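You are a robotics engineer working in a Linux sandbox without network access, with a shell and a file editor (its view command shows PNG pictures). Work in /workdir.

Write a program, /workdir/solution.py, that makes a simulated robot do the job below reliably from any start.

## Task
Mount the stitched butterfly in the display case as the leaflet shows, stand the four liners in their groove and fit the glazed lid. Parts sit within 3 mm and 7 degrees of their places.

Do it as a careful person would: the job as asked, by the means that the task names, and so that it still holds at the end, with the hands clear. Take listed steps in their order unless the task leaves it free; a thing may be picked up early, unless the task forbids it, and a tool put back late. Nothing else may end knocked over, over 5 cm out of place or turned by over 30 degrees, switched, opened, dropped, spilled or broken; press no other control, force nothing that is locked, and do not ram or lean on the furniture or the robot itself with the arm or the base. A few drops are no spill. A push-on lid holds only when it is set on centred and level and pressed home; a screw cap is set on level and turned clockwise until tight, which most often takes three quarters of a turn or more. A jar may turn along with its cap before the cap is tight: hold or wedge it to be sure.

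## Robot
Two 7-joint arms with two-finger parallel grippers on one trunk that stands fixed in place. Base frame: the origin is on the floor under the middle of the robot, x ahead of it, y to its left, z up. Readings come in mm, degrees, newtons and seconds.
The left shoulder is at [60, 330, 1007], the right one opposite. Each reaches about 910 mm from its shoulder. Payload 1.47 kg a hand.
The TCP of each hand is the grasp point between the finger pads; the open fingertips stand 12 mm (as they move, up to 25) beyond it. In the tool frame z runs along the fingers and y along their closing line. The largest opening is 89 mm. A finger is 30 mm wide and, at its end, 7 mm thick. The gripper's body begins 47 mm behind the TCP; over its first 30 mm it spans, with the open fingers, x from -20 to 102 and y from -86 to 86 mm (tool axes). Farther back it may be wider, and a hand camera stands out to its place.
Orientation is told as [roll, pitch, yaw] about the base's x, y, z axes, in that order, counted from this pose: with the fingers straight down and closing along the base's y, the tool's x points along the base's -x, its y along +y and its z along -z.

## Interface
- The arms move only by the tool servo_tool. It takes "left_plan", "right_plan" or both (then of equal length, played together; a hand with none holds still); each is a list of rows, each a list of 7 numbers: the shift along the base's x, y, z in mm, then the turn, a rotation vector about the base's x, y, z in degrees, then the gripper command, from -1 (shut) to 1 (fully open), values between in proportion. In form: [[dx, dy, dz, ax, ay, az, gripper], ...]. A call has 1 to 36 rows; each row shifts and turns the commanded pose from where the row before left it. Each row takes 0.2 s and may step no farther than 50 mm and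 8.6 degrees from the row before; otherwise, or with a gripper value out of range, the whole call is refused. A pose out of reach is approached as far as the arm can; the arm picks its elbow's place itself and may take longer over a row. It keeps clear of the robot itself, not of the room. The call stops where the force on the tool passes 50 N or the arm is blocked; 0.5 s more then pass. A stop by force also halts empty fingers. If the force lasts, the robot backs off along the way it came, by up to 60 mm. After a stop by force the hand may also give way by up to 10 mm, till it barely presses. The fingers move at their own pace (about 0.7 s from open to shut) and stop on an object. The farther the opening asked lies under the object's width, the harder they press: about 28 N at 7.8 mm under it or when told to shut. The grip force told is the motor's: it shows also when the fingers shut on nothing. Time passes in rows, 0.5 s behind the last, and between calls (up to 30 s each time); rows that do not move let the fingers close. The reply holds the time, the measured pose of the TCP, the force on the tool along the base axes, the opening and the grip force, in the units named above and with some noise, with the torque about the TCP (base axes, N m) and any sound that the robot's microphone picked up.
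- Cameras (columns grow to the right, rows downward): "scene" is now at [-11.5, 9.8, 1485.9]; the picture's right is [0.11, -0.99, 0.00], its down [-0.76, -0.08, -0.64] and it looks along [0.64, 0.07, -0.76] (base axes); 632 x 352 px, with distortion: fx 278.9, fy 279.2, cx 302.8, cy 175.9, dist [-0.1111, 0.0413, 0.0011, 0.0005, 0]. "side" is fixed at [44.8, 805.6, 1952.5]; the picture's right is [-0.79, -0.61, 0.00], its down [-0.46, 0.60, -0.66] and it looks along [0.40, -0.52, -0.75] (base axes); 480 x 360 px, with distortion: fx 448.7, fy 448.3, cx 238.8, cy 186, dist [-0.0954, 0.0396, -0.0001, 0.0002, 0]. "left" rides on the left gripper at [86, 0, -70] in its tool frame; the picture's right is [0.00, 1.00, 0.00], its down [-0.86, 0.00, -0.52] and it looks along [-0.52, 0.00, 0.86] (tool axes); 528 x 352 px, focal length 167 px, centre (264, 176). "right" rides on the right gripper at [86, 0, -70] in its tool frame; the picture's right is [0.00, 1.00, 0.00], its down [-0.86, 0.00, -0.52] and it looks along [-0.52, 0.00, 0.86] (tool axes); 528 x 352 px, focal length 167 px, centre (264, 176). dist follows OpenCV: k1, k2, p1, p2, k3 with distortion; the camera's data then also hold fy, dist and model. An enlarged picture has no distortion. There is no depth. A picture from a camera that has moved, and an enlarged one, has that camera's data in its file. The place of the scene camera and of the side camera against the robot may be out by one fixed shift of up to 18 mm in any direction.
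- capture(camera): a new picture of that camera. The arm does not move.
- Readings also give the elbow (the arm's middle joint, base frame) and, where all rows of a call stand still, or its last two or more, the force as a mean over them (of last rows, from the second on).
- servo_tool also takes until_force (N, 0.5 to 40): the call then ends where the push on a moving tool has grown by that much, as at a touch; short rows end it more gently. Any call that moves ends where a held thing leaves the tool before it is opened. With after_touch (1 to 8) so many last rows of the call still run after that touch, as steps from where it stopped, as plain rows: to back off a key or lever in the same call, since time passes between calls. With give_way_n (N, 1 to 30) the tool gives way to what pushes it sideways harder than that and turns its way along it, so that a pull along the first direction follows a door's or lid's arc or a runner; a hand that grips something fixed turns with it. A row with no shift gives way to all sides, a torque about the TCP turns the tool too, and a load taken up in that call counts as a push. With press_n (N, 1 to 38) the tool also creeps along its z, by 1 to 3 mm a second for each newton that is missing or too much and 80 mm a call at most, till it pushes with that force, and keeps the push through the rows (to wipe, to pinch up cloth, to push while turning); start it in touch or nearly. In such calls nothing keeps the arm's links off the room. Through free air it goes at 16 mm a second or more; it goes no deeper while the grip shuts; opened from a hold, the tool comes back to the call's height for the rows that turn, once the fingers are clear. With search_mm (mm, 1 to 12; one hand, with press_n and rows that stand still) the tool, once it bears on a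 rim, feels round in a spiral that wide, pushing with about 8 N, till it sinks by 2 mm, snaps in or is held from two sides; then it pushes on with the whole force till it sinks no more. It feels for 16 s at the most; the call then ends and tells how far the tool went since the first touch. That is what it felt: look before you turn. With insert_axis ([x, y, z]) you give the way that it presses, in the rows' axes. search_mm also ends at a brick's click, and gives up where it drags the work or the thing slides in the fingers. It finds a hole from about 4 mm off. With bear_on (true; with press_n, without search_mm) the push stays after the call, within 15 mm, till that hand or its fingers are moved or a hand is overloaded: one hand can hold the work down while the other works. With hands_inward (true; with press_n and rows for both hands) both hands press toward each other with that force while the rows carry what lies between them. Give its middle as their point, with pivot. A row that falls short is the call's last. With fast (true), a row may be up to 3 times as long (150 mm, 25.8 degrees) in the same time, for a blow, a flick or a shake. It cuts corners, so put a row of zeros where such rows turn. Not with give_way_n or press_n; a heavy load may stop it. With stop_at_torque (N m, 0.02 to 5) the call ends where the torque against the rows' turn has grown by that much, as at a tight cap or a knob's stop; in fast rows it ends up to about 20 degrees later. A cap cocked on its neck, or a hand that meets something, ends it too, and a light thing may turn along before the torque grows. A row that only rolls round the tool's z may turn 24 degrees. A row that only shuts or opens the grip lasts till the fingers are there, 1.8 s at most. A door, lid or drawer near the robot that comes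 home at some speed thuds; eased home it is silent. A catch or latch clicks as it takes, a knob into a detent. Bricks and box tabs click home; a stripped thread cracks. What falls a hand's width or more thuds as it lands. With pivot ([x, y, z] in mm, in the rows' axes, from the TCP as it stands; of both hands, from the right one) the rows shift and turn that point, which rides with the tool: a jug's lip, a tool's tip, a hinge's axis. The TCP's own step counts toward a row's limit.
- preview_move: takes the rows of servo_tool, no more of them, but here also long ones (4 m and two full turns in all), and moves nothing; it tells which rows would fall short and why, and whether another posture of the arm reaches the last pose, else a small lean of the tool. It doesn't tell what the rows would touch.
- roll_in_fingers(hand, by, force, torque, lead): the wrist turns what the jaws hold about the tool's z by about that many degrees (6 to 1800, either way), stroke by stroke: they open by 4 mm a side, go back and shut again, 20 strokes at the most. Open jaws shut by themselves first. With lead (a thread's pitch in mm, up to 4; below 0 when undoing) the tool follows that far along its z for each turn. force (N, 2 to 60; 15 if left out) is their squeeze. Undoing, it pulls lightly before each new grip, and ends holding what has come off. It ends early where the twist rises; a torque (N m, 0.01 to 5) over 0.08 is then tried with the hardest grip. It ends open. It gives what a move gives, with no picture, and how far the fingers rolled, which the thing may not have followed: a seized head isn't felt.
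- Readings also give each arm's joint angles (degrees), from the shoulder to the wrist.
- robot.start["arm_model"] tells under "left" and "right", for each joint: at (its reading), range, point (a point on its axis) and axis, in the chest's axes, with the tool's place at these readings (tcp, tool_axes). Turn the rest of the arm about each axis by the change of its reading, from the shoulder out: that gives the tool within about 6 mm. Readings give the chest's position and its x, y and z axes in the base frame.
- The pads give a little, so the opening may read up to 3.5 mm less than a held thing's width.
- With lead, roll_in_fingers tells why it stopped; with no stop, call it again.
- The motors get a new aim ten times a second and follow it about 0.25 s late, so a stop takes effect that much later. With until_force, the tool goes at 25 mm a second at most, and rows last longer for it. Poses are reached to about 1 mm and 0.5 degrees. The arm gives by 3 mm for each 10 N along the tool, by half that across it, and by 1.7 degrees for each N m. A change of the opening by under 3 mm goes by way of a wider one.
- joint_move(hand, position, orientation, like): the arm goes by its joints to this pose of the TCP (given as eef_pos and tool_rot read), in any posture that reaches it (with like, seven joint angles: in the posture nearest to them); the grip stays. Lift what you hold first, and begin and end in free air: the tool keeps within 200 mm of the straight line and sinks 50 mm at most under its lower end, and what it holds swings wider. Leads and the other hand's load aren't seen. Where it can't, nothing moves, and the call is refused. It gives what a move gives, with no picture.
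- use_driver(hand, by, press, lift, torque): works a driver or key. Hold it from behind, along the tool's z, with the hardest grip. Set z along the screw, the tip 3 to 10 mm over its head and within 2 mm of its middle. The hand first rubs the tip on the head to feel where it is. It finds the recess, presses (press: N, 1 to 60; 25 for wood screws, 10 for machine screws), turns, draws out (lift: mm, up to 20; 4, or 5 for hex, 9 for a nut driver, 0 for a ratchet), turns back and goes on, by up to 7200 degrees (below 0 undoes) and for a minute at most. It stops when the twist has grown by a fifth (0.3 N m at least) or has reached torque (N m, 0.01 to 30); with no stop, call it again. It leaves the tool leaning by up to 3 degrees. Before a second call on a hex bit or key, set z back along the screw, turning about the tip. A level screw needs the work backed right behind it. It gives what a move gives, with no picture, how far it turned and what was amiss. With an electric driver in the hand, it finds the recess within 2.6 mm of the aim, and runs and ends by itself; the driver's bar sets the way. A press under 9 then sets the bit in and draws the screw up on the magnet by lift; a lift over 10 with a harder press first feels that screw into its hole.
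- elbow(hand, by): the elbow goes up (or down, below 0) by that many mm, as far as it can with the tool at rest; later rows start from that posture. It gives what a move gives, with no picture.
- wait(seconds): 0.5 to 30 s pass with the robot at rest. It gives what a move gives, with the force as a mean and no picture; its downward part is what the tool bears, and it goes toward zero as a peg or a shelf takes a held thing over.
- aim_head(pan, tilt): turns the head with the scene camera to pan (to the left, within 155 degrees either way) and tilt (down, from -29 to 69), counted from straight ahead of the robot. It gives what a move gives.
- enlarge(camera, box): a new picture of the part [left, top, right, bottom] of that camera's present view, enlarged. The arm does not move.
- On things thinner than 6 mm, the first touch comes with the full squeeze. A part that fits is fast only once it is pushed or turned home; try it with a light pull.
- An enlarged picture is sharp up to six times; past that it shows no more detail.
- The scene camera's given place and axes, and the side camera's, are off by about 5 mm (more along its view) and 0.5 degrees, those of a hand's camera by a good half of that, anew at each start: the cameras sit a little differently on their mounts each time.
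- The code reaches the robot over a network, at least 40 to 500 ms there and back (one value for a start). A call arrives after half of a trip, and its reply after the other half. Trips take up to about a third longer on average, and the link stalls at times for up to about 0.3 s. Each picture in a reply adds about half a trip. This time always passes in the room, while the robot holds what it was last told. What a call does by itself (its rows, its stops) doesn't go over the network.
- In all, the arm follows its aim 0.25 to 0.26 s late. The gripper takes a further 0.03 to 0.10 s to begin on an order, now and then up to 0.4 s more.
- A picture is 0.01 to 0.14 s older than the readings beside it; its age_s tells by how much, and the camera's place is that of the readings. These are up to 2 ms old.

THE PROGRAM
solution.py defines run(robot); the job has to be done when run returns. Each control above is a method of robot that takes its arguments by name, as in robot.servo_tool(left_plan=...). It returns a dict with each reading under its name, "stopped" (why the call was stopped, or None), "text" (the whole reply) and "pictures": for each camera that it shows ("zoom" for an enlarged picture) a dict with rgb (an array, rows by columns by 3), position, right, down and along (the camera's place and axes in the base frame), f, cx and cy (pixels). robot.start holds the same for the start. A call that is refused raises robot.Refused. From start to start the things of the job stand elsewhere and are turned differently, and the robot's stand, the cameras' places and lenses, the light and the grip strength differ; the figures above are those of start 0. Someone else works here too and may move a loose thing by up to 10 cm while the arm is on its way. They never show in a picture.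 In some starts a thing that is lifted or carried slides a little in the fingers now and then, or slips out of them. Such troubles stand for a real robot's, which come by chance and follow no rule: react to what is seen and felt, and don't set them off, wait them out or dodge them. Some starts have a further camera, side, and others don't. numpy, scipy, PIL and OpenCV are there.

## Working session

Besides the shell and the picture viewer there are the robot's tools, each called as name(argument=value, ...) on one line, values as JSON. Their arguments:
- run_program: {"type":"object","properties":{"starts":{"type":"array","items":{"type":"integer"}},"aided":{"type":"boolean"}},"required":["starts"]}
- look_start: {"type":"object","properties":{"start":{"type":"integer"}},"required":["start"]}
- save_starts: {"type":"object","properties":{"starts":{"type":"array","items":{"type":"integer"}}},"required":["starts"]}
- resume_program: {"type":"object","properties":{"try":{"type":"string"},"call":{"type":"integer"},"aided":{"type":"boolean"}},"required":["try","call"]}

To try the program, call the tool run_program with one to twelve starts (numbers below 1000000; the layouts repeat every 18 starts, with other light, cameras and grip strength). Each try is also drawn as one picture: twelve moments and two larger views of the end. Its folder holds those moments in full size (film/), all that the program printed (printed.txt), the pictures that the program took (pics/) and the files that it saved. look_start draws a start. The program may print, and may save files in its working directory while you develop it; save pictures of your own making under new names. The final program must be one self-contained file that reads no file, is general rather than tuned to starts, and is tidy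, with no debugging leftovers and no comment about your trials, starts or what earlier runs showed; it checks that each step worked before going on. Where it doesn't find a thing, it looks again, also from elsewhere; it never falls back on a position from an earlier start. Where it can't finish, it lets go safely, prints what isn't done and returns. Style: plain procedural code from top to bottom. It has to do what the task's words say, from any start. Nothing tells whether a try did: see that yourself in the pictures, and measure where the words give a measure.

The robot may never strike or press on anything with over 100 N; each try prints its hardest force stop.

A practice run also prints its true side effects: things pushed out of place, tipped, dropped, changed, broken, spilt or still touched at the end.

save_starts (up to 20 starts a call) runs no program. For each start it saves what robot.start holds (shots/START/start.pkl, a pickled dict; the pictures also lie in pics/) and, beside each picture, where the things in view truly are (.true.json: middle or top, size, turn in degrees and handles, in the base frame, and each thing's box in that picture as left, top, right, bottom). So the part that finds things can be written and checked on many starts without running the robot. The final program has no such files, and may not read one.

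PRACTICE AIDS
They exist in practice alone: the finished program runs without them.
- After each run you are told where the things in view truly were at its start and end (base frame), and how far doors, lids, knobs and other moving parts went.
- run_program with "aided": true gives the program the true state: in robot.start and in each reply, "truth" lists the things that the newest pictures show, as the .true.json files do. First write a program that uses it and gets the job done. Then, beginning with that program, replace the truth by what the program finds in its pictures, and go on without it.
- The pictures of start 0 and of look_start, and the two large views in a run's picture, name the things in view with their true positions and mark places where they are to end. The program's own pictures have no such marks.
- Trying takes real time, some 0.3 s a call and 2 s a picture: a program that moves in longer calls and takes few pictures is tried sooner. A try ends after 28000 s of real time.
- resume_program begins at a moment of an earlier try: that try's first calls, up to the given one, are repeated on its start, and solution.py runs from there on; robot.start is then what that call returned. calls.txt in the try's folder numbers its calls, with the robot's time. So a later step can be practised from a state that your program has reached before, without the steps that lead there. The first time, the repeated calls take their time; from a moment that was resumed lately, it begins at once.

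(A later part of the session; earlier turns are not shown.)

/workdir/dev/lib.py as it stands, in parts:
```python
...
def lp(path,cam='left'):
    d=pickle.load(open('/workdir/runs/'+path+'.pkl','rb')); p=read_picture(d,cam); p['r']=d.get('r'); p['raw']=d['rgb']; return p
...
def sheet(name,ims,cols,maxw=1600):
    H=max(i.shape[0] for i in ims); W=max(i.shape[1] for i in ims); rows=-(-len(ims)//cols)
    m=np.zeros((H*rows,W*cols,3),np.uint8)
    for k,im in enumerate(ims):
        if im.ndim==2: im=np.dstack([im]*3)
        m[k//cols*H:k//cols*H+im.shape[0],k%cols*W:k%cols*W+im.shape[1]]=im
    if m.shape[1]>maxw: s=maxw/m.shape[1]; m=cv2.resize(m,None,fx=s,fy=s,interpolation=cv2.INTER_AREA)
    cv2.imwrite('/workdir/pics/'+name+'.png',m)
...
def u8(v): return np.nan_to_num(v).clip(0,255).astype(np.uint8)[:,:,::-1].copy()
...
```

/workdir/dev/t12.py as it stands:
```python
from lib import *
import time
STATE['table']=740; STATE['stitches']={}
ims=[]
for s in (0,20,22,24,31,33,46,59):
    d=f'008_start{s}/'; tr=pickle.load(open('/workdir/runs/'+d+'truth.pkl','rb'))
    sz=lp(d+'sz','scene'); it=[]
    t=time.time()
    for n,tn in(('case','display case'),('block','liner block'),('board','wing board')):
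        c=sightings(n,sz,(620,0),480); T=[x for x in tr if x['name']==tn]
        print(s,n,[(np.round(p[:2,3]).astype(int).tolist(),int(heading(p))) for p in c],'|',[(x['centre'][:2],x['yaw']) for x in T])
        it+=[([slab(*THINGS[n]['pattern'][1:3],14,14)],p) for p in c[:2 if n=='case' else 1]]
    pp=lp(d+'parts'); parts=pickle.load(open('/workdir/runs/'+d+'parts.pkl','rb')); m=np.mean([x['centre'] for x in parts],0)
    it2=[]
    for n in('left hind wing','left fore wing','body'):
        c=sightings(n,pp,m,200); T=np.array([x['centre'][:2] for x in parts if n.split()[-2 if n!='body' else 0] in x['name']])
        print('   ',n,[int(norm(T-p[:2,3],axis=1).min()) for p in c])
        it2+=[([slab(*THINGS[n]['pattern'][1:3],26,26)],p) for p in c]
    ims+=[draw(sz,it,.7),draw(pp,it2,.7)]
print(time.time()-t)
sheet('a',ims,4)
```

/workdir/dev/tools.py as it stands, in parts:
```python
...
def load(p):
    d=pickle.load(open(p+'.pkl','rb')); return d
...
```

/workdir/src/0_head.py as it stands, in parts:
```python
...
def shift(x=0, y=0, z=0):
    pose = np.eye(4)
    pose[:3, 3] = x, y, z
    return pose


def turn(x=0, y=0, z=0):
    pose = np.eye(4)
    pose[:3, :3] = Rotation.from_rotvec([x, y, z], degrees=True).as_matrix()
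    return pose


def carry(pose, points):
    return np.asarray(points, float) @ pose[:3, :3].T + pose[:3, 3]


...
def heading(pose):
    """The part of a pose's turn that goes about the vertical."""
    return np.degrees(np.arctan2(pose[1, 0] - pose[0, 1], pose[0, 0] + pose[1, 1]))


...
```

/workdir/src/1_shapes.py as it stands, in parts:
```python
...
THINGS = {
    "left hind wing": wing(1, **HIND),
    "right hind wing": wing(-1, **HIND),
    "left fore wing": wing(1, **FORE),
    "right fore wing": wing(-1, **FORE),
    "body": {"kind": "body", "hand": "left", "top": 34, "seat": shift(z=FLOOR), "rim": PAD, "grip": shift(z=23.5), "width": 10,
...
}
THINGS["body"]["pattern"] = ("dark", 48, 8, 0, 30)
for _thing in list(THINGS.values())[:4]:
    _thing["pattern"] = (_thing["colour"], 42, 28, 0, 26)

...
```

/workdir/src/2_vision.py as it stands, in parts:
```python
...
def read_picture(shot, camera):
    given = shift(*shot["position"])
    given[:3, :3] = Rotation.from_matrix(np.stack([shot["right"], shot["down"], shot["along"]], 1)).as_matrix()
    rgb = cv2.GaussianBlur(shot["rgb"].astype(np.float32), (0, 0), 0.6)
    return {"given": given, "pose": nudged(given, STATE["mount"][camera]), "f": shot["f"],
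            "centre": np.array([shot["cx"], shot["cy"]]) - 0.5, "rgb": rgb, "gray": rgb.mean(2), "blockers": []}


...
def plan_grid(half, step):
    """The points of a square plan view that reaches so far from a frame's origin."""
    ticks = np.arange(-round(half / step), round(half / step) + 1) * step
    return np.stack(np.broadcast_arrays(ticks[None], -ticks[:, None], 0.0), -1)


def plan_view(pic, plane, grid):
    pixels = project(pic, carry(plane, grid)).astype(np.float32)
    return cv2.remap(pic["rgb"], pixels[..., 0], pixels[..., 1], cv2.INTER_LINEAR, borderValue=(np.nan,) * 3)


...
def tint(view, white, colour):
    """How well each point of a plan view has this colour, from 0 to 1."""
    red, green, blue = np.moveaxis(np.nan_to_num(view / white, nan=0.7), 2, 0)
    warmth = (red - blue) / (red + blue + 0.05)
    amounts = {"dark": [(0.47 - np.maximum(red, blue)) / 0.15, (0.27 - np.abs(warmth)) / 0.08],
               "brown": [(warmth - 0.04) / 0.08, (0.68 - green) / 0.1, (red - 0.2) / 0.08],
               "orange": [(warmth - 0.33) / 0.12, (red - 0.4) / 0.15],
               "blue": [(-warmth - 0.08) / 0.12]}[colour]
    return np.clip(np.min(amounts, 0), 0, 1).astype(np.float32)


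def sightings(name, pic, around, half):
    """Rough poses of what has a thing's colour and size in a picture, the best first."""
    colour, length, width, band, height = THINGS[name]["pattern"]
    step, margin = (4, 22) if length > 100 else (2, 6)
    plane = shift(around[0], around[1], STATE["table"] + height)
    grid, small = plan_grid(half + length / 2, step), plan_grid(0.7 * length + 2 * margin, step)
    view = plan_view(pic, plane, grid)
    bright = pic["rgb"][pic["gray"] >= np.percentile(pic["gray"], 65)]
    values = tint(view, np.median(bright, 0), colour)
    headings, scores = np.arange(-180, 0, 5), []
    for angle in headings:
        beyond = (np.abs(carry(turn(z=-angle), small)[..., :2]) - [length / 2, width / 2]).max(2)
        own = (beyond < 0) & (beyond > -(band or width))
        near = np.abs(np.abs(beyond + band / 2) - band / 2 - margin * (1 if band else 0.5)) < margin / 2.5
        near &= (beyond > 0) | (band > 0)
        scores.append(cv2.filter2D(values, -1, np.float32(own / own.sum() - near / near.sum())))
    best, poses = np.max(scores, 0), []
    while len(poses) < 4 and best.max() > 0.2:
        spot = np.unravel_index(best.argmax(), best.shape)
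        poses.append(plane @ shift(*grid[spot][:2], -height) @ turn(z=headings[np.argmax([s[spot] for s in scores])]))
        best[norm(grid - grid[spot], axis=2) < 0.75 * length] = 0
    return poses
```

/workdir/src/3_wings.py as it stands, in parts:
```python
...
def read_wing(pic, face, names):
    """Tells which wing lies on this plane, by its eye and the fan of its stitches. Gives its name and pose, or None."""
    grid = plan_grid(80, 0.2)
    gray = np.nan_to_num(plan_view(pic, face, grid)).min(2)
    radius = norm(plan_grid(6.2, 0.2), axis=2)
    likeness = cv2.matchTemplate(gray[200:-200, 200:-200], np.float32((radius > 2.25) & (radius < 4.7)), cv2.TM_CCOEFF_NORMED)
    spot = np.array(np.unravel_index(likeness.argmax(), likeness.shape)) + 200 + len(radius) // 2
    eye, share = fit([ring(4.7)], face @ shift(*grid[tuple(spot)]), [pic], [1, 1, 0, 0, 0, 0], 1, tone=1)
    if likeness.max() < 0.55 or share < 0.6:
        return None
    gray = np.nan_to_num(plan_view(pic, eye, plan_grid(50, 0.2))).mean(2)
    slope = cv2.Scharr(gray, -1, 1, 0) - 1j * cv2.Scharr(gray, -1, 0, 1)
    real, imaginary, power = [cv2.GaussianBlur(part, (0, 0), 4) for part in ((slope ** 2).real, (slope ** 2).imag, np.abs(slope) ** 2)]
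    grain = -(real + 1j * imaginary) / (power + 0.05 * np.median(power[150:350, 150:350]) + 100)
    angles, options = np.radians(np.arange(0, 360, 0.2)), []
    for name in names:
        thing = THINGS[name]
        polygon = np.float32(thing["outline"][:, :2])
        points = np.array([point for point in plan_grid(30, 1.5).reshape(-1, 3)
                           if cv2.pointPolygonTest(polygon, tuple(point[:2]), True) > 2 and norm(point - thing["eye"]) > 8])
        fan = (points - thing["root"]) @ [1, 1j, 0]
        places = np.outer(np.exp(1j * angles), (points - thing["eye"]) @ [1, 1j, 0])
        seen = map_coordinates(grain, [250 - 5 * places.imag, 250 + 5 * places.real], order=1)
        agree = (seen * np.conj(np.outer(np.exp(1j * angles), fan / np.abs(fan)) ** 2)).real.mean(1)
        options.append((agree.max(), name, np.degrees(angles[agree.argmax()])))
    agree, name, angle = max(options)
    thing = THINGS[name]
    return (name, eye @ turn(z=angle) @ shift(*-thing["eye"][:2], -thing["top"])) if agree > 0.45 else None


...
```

View /workdir/pics/a.png

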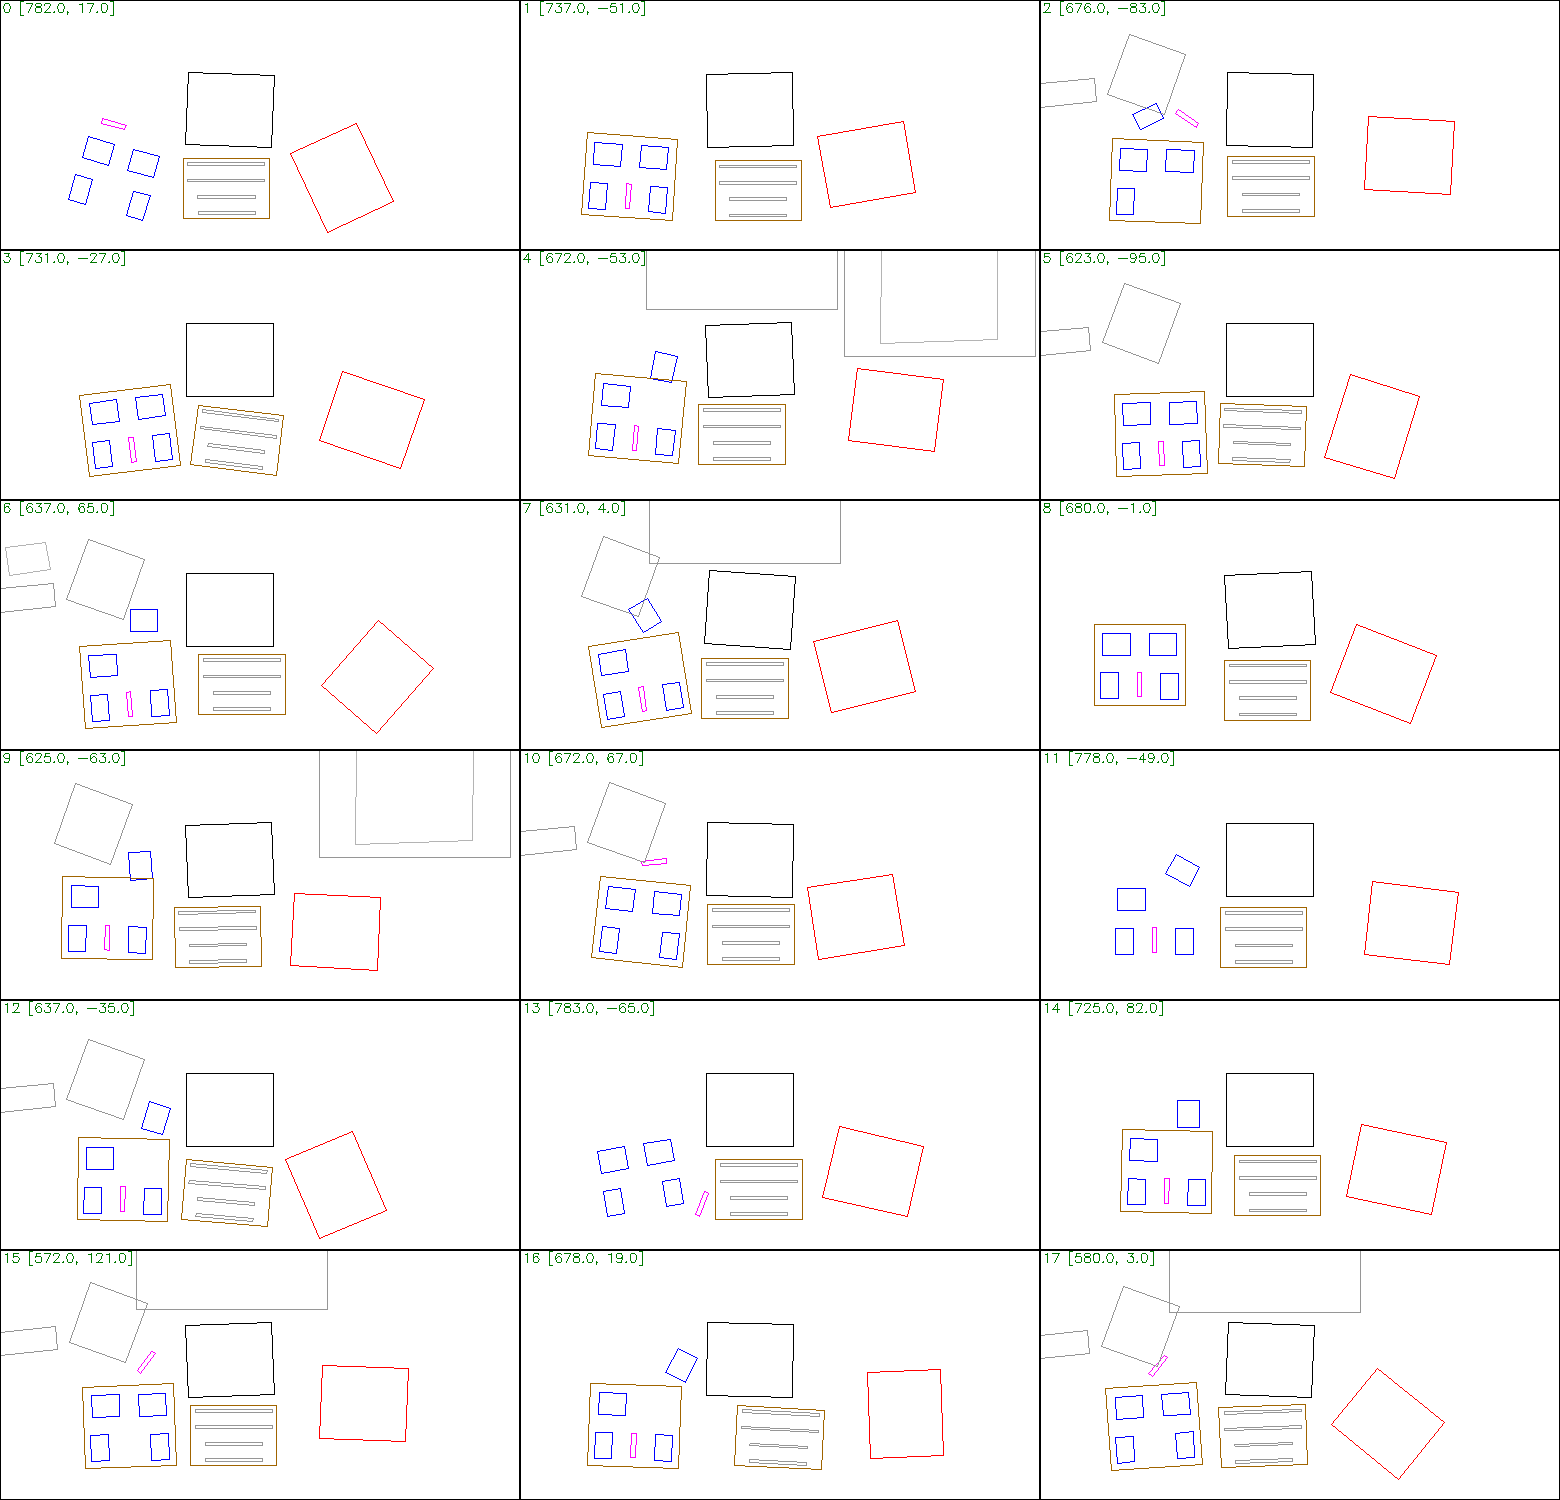

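```bash
cd /workdir/dev; ls ../runs/008_start0/pics; cat ../runs/008_start0/pics/*zoom*.json | head -c 700; cat >> lib.py <<'EOF'
import json
def lh(path,cam='left'):
    d=json.load(open(path[:-4]+'.json')); d['rgb']=cv2.imread(path)[:,:,::-1].copy(); p=read_picture(d,cam); p['raw']=d['rgb']; return p
def zooms(run): return sorted(glob.glob(f'/workdir/runs/{run}/pics/*zoom*.png'))
EOF
sed -i "s/pp=lp(d+'parts')/pp=lh(zooms(d)[2])/" t12.py; python3 t12.py
```

```text
000_left.json
000_left.png
000_right.json
000_right.png
000_scene.json
000_scene.png
000_side.json
000_side.png
005_scene.json
005_scene.png
006_zoom.json
006_zoom.png
008_zoom.json
008_zoom.png
011_zoom.json
011_zoom.png
013_zoom.json
013_zoom.png
015_zoom.json
015_zoom.png
018_zoom.json
018_zoom.png
020_zoom.json
020_zoom.png
022_zoom.json
022_zoom.png
026_zoom.json
026_zoom.png
029_zoom.json
029_zoom.png
{"position": [-11.2, -0.0, 1485.6], "right": [-0.0008, -1.0, 0.0], "down": [-0.7667, 0.0006, -0.6421], "along": [0.6421, -0.0005, -0.7667], "f": 448.5, "cx": 294.3, "cy": 146.2, "age_s": 0.054}{"position": [741.9, 77.7, 986.4], "right": [-0.0069, -1.0, -0.0025], "down": [-0.9604, 0.006, 0.2786], "along": [-0.2786, 0.0044, -0.9604], "f": 339.6, "cx": 166.5, "cy": 347.6, "age_s": 0.033}{"position": [750.3, 270.3, 1054.6], "right": [0.0056, -1.0, 0.0013], "down": [-0.8591, -0.0042, 0.5118], "along": [-0.5118, -0.0039, -0.8591], "f": 339.6, "cx": 266.0, "cy": 260.3, "age_s": 0.035}{"position": [607.1, 217.1, 906.8], "right": [-0.0013, -1.0, -0.0004], "down": [-0.854, 0.001, 0.5202], "along": [-00 case [([632, -240], -155), ([784, 4], -89), ([1196, -372], -180), ([380, 108], -89)] | [([782.0, 17.0], -92.0)]
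0 block [([604, 260], -105), ([604, 12], -89), ([432, 384], -130), ([292, 456], -130)] | []
0 board [([628, 252], -105), ([620, 16], -89), ([292, 108], -180), ([396, 424], -89)] | [([634.0, 270.0], -106.0)]
    left hind wing [9, 8]
    left fore wing [8, 10, 23, 21]
    body [12, 249, 211, 269]
20 case [([572, -388], -89), ([676, -88], -89), ([424, -380], -89), ([1196, -472], -89)] | [([676.0, -83.0], -91.0)]
20 block [([484, 160], -89), ([504, -88], -89), ([248, 472], -45), ([256, 40], -180)] | []
20 board [([508, 160], -89), ([520, -84], -89), ([256, 72], -89), ([288, 436], -180)] | [([519.0, 167.0], -92.0)]
    left hind wing [6, 3]
    left fore wing [10, 11, 20, 21]
    body [0, 166, 231, 194]
22 case [([672, -68], -89), ([552, -392], -95), ([588, -576], -89), ([340, -88], -180)] | [([672.0, -53.0], -88.0)]
22 block [([528, 148], -5), ([496, -48], -89), ([312, -392], -89), ([312, -124], -89)] | []
22 board [([532, 180], -95), ([504, -48], -89), ([312, -380], -105), ([312, 328], -80)] | [([543.0, 195.0], -95.0)]
    left hind wing [4, 3]
    left fore wing [13, 15, 16, 18]
    body [187, 139, 199, 222]
24 case [([660, 76], -89), ([512, -252], -40), ([724, 576], -89), ([1196, -320], -89)] | [([637.0, 65.0], -90.0)]
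24 block [([488, 264], -175), ([488, 48], -89), ([296, -464], -89), ([292, 412], -89)] | []
24 board [([488, 296], -85), ([492, 48], -89), ([280, -236], -95), ([276, -64], -85)] | [([473.0, 289.0], -86.0)]
    left hind wing [6, 8]
    left fore wing [10, 10, 22]
    body [196, 215, 190, 164]
31 case [([780, -68], -89), ([636, -336], -105), ([1196, -464], -180), ([620, -68], -180)] | [([783.0, -65.0], -90.0)]
31 block [([600, 172], -80), ([600, -88], -89), ([296, 464], -180), ([424, 316], -135)] | []
31 board [([624, 176], -80), ([616, -84], -89), ([300, 444], -135), ([272, -276], -5)] | []
    left hind wing [6, 6]
    left fore wing [10, 14, 17, 21]
    body [77, 2, 113, 148]
33 case [([584, 132], -89), ([488, -164], -89), ([488, -328], -180), ([744, 172], -180)] | [([573.0, 121.0], -88.0)]
33 block [([412, 120], -89), ([404, 348], -89), ([236, -236], -89), ([236, -92], -89)] | [([406.0, 113.0], -90.0)]
33 board [([432, 348], -89), ([416, 124], -89), ([236, -240], -105), ([236, -40], -75)] | [([426.0, 342.0], -88.0)]
    left hind wing [6, 7]
    left fore wing [11, 10, 21, 19]
    body [6, 223, 248, 213]
46 case [([548, -180], -80), ([680, 52], -89), ([704, -112], -180), ([272, 128], -85)] | [([672.0, 67.0], -91.0)]
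46 block [([504, 288], -95), ([504, 52], -89), ([296, -492], -180), ([324, 420], -89)] | []
46 board [([532, 288], -95), ([524, 52], -89), ([288, -68], -180), ([288, -268], -180)] | [([536.0, 306.0], -96.0)]
    left hind wing [8, 9]
    left fore wing [10, 13, 21, 22]
    body [0, 225, 193, 231]
59 case [([464, -312], -15), ([612, -92], -89), ([224, 212], -89), ([232, 56], -89)] | [([623.0, -95.0], -90.0)]
59 block [([424, 140], -89), ([444, -76], -89), ([272, -400], -89), ([268, 232], -89)] | []
59 board [([444, 140], -89), ([448, -76], -89), ([244, 76], -89), ([244, 228], -89)] | [([460.0, 145.0], -88.0)]
    left hind wing [5, 4]
    left fore wing [15, 12, 21, 17]
    body [228, 146, 177, 212]
2.47235369682312
```

```bash
cd /workdir/dev; cat > t13.py <<'EOF'
from lib import *
ims=[]
for s in (22,24,59,31):
    d=f'008_start{s}/'; pic=lh(zooms(d)[2]); parts=pickle.load(open('/workdir/runs/'+d+'parts.pkl','rb'))
    b=[x for x in parts if 'body' in x['name']][0]['centre']
    white=np.median(pic['rgb'][pic['gray']>=np.percentile(pic['gray'],65)],0)
    v=plan_view(pic,shift(b[0]+40,b[1],770)@turn(z=-90),plan_grid(130,.7))
    print(s,white,(plan_view(pic,shift(*b[:2],775)@turn(z=-90),plan_grid(21,3))/white)[7].round(2).tolist())
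    ims+=[u8(v)]+[np.uint8(255*tint(v,white,c)) for c in('dark','brown','orange')]
sheet('a',ims,4)
EOF
python3 t13.py
```

```text
22 [213.5  217.38 233.14] [[0.4300000071525574, 0.3400000035762787, 0.2800000011920929], [0.4099999964237213, 0.33000001311302185, 0.27000001072883606], [0.4099999964237213, 0.33000001311302185, 0.27000001072883606], [0.4000000059604645, 0.33000001311302185, 0.27000001072883606], [0.3700000047683716, 0.30000001192092896, 0.23999999463558197], [0.33000001311302185, 0.27000001072883606, 0.23000000417232513], [0.12999999523162842, 0.10000000149011612, 0.10999999940395355], [0.28999999165534973, 0.25, 0.25], [0.2199999988079071, 0.17000000178813934, 0.1599999964237213], [0.4000000059604645, 0.3400000035762787, 0.28999999165534973], [0.4300000071525574, 0.36000001430511475, 0.30000001192092896], [0.46000000834465027, 0.3799999952316284, 0.3199999928474426], [0.4699999988079071, 0.3799999952316284, 0.3199999928474426], [0.47999998927116394, 0.38999998569488525, 0.3199999928474426], [0.49000000953674316, 0.4000000059604645, 0.33000001311302185]]
24 [217.01 212.22 212.17] [[0.44999998807907104, 0.3499999940395355, 0.2800000011920929], [0.4399999976158142, 0.3400000035762787, 0.27000001072883606], [0.4300000071525574, 0.3400000035762787, 0.27000001072883606], [0.4300000071525574, 0.3400000035762787, 0.27000001072883606], [0.41999998688697815, 0.33000001311302185, 0.25999999046325684], [0.2800000011920929, 0.2199999988079071, 0.18000000715255737], [0.23000000417232513, 0.1899999976158142, 0.1899999976158142], [0.27000001072883606, 0.2199999988079071, 0.23000000417232513], [0.30000001192092896, 0.23000000417232513, 0.20000000298023224], [0.41999998688697815, 0.33000001311302185, 0.27000001072883606], [0.44999998807907104, 0.36000001430511475, 0.30000001192092896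], [0.44999998807907104, 0.36000001430511475, 0.28999999165534973], [0.44999998807907104, 0.36000001430511475, 0.28999999165534973], [0.46000000834465027, 0.36000001430511475, 0.28999999165534973], [0.46000000834465027, 0.36000001430511475, 0.28999999165534973]]
59 [212.75 210.52 221.9 ] [[0.4300000071525574, 0.3499999940395355, 0.28999999165534973], [0.41999998688697815, 0.3400000035762787, 0.2800000011920929], [0.4000000059604645, 0.33000001311302185, 0.27000001072883606], [0.3799999952316284, 0.3100000023841858, 0.25999999046325684], [0.38999998569488525, 0.3100000023841858, 0.25999999046325684], [0.3700000047683716, 0.30000001192092896, 0.25], [0.3199999928474426, 0.25999999046325684, 0.2199999988079071], [0.25, 0.20000000298023224, 0.18000000715255737], [0.1899999976158142, 0.15000000596046448, 0.1599999964237213], [0.20999999344348907, 0.1599999964237213, 0.17000000178813934], [0.3499999940395355, 0.30000001192092896, 0.25999999046325684], [0.38999998569488525, 0.3199999928474426, 0.27000001072883606], [0.41999998688697815, 0.3499999940395355, 0.28999999165534973], [0.4399999976158142, 0.3499999940395355, 0.30000001192092896], [0.44999998807907104, 0.36000001430511475, 0.30000001192092896]]
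31 [231.91 215.11 207.58] [[0.9100000262260437, 0.8799999952316284, 0.8500000238418579], [0.8500000238418579, 0.8199999928474426, 0.7900000214576721], [0.38999998569488525, 0.36000001430511475, 0.3400000035762787], [0.11999999731779099, 0.09000000357627869, 0.09000000357627869], [0.14000000059604645, 0.11999999731779099, 0.11999999731779099], [0.12999999523162842, 0.10000000149011612, 0.10000000149011612], [0.23999999463558197, 0.1899999976158142, 0.20000000298023224], [0.2800000011920929, 0.23000000417232513, 0.2199999988079071], [0.7799999713897705, 0.7699999809265137, 0.7599999904632568], [0.8199999928474426, 0.8100000023841858, 0.800000011920929], [0.800000011920929, 0.7900000214576721, 0.7799999713897705], [0.699999988079071, 0.6899999976158142, 0.6800000071525574], [0.550000011920929, 0.5400000214576721, 0.5299999713897705], [0.25, 0.20999999344348907, 0.1899999976158142], [0.4000000059604645, 0.3100000023841858, 0.23999999463558197]]
```

View /workdir/pics/a.png

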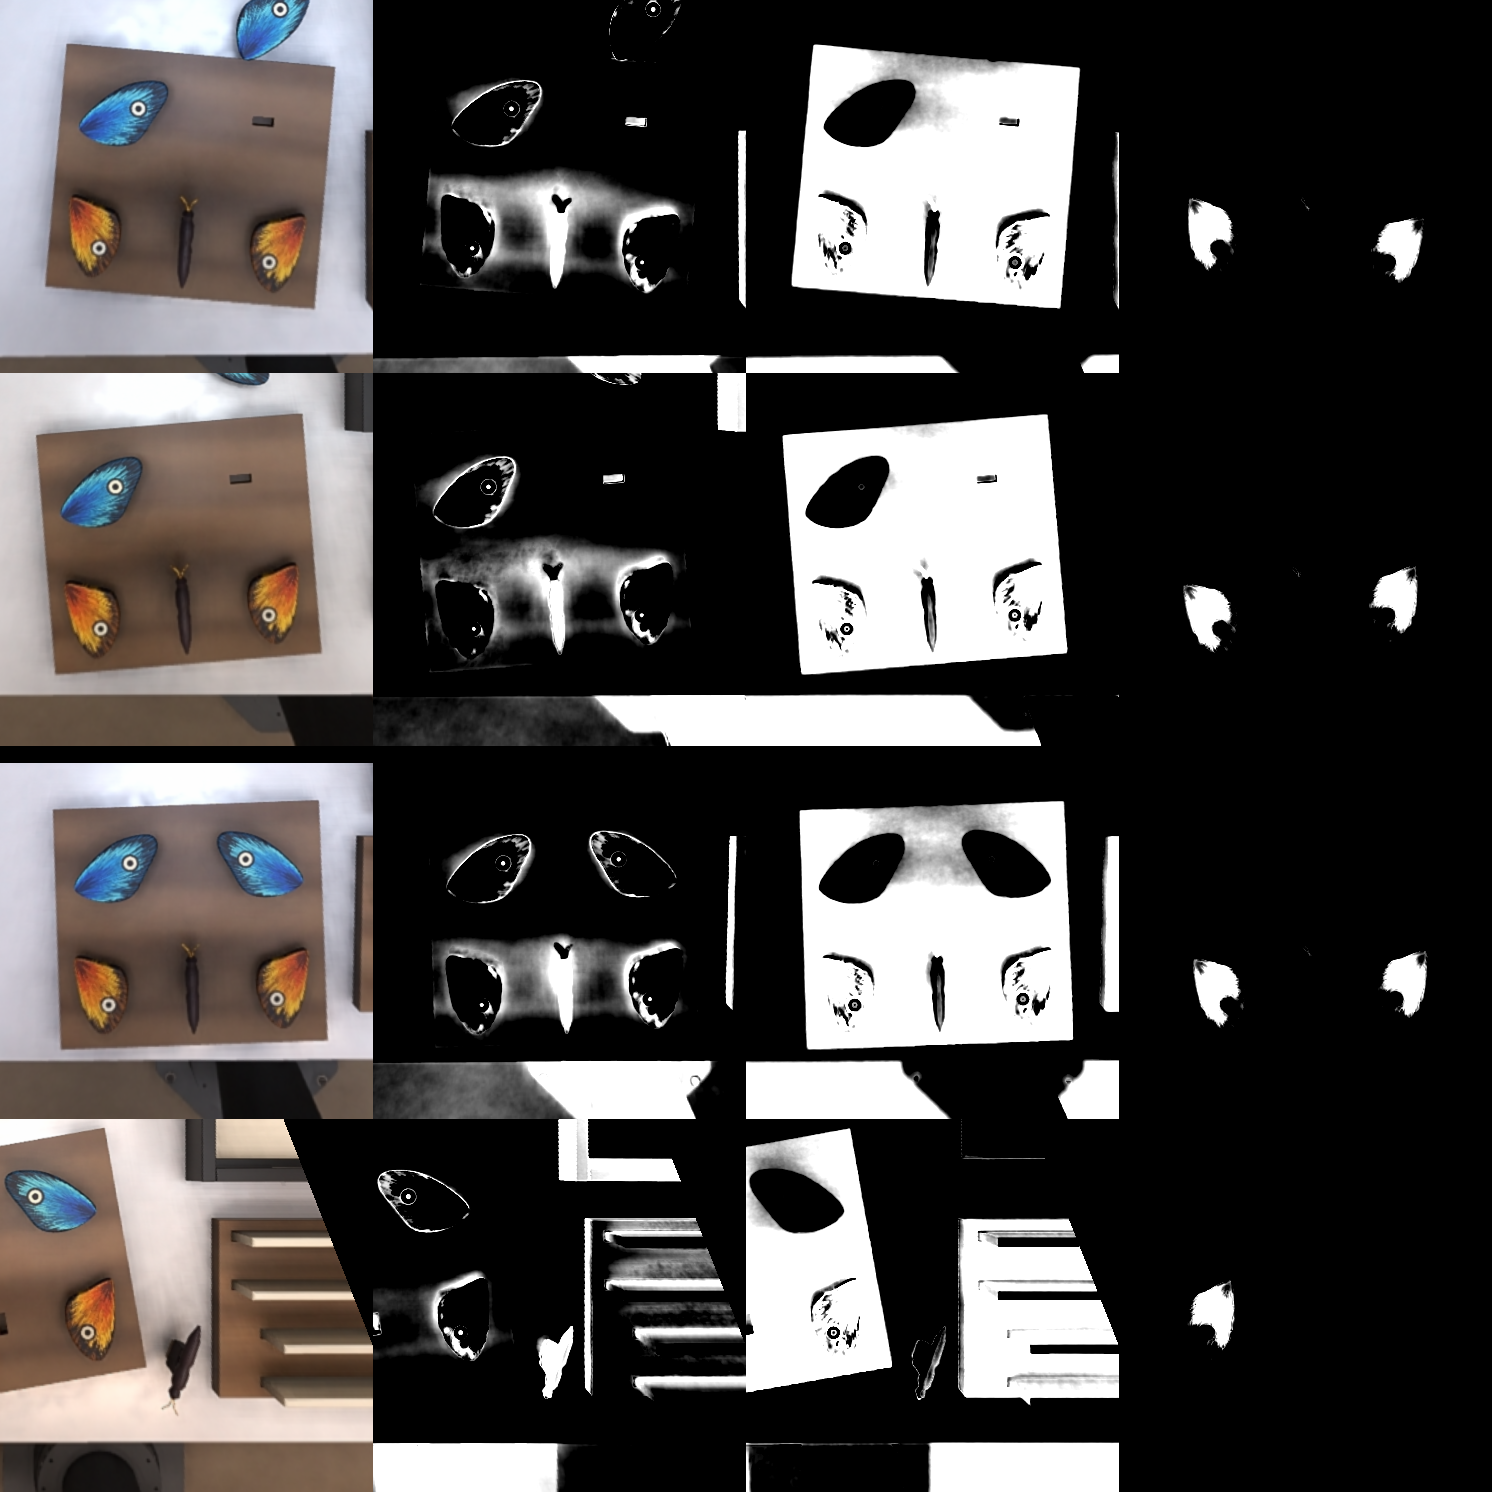

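```bash
cd /workdir/src; python3 - <<'EOF'
s=open('2_vision.py').read()
s=s.replace('''               "brown":''','''               "plum": [(0.38 - red) / 0.1, ((red - green) / (red + green + 0.02) - 0.015) / 0.04, (0.2 - warmth) / 0.08],
               "brown":''')
old=s[s.index("    for angle in headings:"):s.index("    best, poses")]
s=s.replace(old,'''    for angle in headings:
        local = carry(turn(z=-angle), small)[..., :2]
        beyond = np.abs(local) - [length / 2, width / 2]
        depth, end = beyond.max(2), beyond.argmax(2)
        border = (depth > 0.5 * margin) & (depth < 1.5 * margin)
        regions = [(depth < 0) & (depth > -(band or width))]
        regions += [border | (depth < -band - margin)] if band else [
            border & (end == axis) & (side * local[..., axis] > 0) for axis in (0, 1) for side in (-1, 1)]
        own, *near = [cv2.filter2D(values, -1, np.float32(region / region.sum())) for region in regions]
        scores.append(own - (np.max(near, 0) + np.mean(near, 0)) / 2)
''').replace("(4, 22) if length > 100 else (2, 6)","(4, 20) if length > 100 else (2, 8)").replace("0.75 * length","0.85 * length")
open('2_vision.py','w').write(s)
s=open('1_shapes.py').read()
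s=s.replace('("dark", 48, 8, 0, 30)','("plum", 48, 8, 0, 30)').replace('42, 28, 0, 26','48, 28, 0, 26')
open('1_shapes.py','w').write(s)
EOF
cd ../dev; python3 t12.py | grep -v case
cat > t14.py <<'EOF'
from lib import *
import time
STATE['table']=740; STATE['stitches']={}
for s in (0,20,22,24,31,33,46,59):
    d=f'008_start{s}/'; parts=pickle.load(open('/workdir/runs/'+d+'parts.pkl','rb'))
    for i,t in enumerate(parts):
        if 'wing' not in t['name']: continue
        p=lp(d+f'part{i}'); t0=time.time()
        r=read_wing(p,shift(t['centre'][0]+5,t['centre'][1]-4,t['foot_top_z'][1]),list(THINGS)[:4])
        print(s,t['name'],t['yaw'],r and (r[0],round(heading(r[1]),1)),round(time.time()-t0,1))
EOF
python3 t14.py
```

```text
0 block [([604, 12], -89), ([604, 260], -105), ([408, 440], -35), ([292, 152], -180)] | []
0 board [([628, 252], -105), ([624, 8], -89), ([288, 124], -180), ([404, 428], -75)] | [([634.0, 270.0], -106.0)]
    left hind wing [6, 7]
    left fore wing [4, 1]
    body [11, 280, 275, 327]
20 block [([484, 160], -89), ([508, -88], -89), ([236, 476], -40), ([248, 48], -180)] | []
20 board [([508, 160], -89), ([520, -84], -89), ([252, 84], -89), ([288, -580], -180)] | [([519.0, 167.0], -92.0)]
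    left hind wing [5, 5]
    left fore wing [0, 1]
    body [0, 254, 276, 210]
22 block [([496, -48], -89), ([528, 152], -9), ([316, -384], -89), ([324, 340], -150)] | []
22 board [([532, 180], -95), ([512, -52], -95), ([320, -368], -125), ([292, 100], -150)] | [([543.0, 195.0], -95.0)]
    left hind wing [2, 2]
    left fore wing [4, 2]
    body [3, 139, 180, 221]
24 block [([496, 48], -89), ([488, 268], -180), ([280, -252], -119), ([276, 160], -140)] | []
24 board [([488, 296], -85), ([492, 48], -89), ([284, -228], -89), ([272, 212], -95)] | [([473.0, 289.0], -86.0)]
    left hind wing [5, 6]
    left fore wing [2, 8]
    body [2, 173, 110, 193]
31 block [([600, -88], -89), ([600, 172], -80), ([292, 464], -180), ([268, -284], -180)] | []
31 board [([624, 176], -80), ([616, -88], -89), ([292, 444], -140), ([268, -264], -180)] | []
    left hind wing [6, 4]
    left fore wing [1, 2]
    body [4, 159, 146, 108]
33 block [([416, 120], -89), ([404, 352], -89), ([236, -220], -89), ([236, 324], -89)] | [([406.0, 113.0], -90.0)]
33 board [([432, 348], -89), ([424, 116], -89), ([240, -224], -125), ([244, -532], -145)] | [([426.0, 342.0], -88.0)]
    left hind wing [4, 6]
    left fore wing [1, 3]
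    body [4, 283, 252, 327]
46 block [([512, 52], -89), ([504, 288], -95), ([296, -488], -180), ([284, -44], -180)] | []
46 board [([532, 288], -95), ([520, 48], -89), ([288, -264], -180), ([292, 208], -180)] | [([536.0, 306.0], -96.0)]
    left hind wing [6, 5]
    left fore wing [6, 2]
    body [0, 259, 287, 191]
59 block [([452, -80], -89), ([424, 144], -89), ([248, -296], -40), ([252, 488], -135)] | []
59 board [([456, 148], -89), ([468, -76], -180), ([244, 88], -89), ([252, -268], -35)] | [([460.0, 145.0], -88.0)]
    left hind wing [3, 7]
    left fore wing [7, 4]
    body [5, 198, 125, 235]
7.396043062210083
0 hind wing -106.0 ('left hind wing', np.float64(-105.8)) 1.4
0 hind wing -106.0 ('right hind wing', np.float64(-105.2)) 1.5
0 fore wing -106.0 ('right hind wing', np.float64(103.4)) 1.5
0 fore wing -106.0 ('right fore wing', np.float64(-105.8)) 1.6
20 hind wing 25.0 ('left hind wing', np.float64(25.4)) 1.5
20 hind wing -92.0 ('right hind wing', np.float64(-91.4)) 1.4
20 fore wing -92.0 ('right hind wing', np.float64(117.0)) 1.5
20 fore wing -92.0 ('left hind wing', np.float64(59.4)) 0.9
22 hind wing -95.0 ('left hind wing', np.float64(-95.0)) 1.2
22 hind wing -95.0 ('right hind wing', np.float64(-94.8)) 1.0
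22 fore wing 168.0 ('right hind wing', np.float64(17.0)) 1.4
22 fore wing -95.0 ('left hind wing', np.float64(56.4)) 1.3
24 hind wing -86.0 ('left hind wing', np.float64(-85.4)) 1.6
24 hind wing -86.0 ('right hind wing', np.float64(-85.0)) 1.1
24 fore wing 91.0 ('right hind wing', np.float64(-59.8)) 1.2
24 fore wing -86.0 ('left hind wing', np.float64(65.6)) 0.9
31 hind wing -80.0 ('left hind wing', np.float64(-80.2)) 1.3
31 hind wing -80.0 ('right hind wing', np.float64(-79.8)) 1.3
31 fore wing -80.0 ('right hind wing', np.float64(128.6)) 1.4
31 fore wing -80.0 ('left hind wing', np.float64(71.0)) 1.4
33 hind wing -88.0 ('left hind wing', np.float64(-88.4)) 1.5
33 hind wing -88.0 ('right hind wing', np.float64(-88.0)) 1.1
33 fore wing -88.0 ('right hind wing', np.float64(120.6)) 1.1
33 fore wing -88.0 ('left hind wing', np.float64(62.6)) 1.5
46 hind wing -96.0 ('left hind wing', np.float64(-96.0)) 1.1
46 hind wing -96.0 ('right hind wing', np.float64(-95.4)) 1.1
46 fore wing -96.0 ('right hind wing', np.float64(113.4)) 0.9
46 fore wing -96.0 ('left hind wing', np.float64(55.2)) 1.5
59 hind wing -88.0 ('left hind wing', np.float64(-88.2)) 1.4
59 hind wing -88.0 ('right hind wing', np.float64(-87.8)) 1.0
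59 fore wing -88.0 ('right hind wing', np.float64(121.2)) 1.4
59 fore wing -88.0 ('left hind wing', np.float64(63.0)) 1.4
```

```bash
cd /workdir/dev; sed -i 's/    agree, name, angle = max(options)/    agree, name, angle = max(options); STATE["dbg"]=options/' ../src/3_wings.py
sed -i "s/list(THINGS)\[:4\]/[n for n in THINGS if t['name'] in n]/; s/round(time.time()-t0,1))/np.array([o[0] for o in STATE['dbg']]))/" t14.py; python3 t14.py | awk '{printf "%s | ", $0; if (NR%2==0) print ""}' | sed 's/np.float64//g; s/ wing//g'
```

```text
0 hind -106.0 ('left hind', (-105.8)) [0.75 0.64] | 0 hind -106.0 ('right hind', (-105.2)) [0.66 0.76] | 
0 fore -106.0 ('left fore', (-105.2)) [0.77 0.7 ] | 0 fore -106.0 ('right fore', (-105.8)) [0.68 0.77] | 
20 hind 25.0 ('left hind', (25.4)) [0.74 0.61] | 20 hind -92.0 ('right hind', (-91.4)) [0.67 0.77] | 
20 fore -92.0 ('left fore', (-91.8)) [0.79 0.71] | 20 fore -92.0 ('right fore', (-91.8)) [0.7  0.79] | 
22 hind -95.0 ('left hind', (-95.0)) [0.77 0.66] | 22 hind -95.0 ('right hind', (-94.8)) [0.67 0.77] | 
22 fore 168.0 ('left fore', (168.2)) [0.77 0.69] | 22 fore -95.0 ('right fore', (-94.8)) [0.71 0.79] | 
24 hind -86.0 ('left hind', (-85.4)) [0.76 0.65] | 24 hind -86.0 ('right hind', (-85.0)) [0.66 0.78] | 
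24 fore 91.0 ('left fore', (91.4)) [0.76 0.67] | 24 fore -86.0 ('right fore', (-85.6)) [0.7  0.79] | 
31 hind -80.0 ('left hind', (-80.2)) [0.76 0.66] | 31 hind -80.0 ('right hind', (-79.8)) [0.67 0.78] | 
31 fore -80.0 ('left fore', (-80.2)) [0.79 0.71] | 31 fore -80.0 ('right fore', (-80.0)) [0.71 0.8 ] | 
33 hind -88.0 ('left hind', (-88.4)) [0.75 0.65] | 33 hind -88.0 ('right hind', (-88.0)) [0.67 0.77] | 
33 fore -88.0 ('left fore', (-88.0)) [0.78 0.7 ] | 33 fore -88.0 ('right fore', (-88.6)) [0.7  0.79] | 
46 hind -96.0 ('left hind', (-96.0)) [0.77 0.65] | 46 hind -96.0 ('right hind', (-95.4)) [0.66 0.77] | 
46 fore -96.0 ('left fore', (-95.4)) [0.8  0.71] | 46 fore -96.0 ('right fore', (-96.0)) [0.7  0.79] | 
59 hind -88.0 ('left hind', (-88.2)) [0.76 0.64] | 59 hind -88.0 ('right hind', (-87.8)) [0.66 0.77] | 
59 fore -88.0 ('left fore', (-87.8)) [0.78 0.7 ] | 59 fore -88.0 ('right fore', (-88.4)) [0.69 0.79] | 
```

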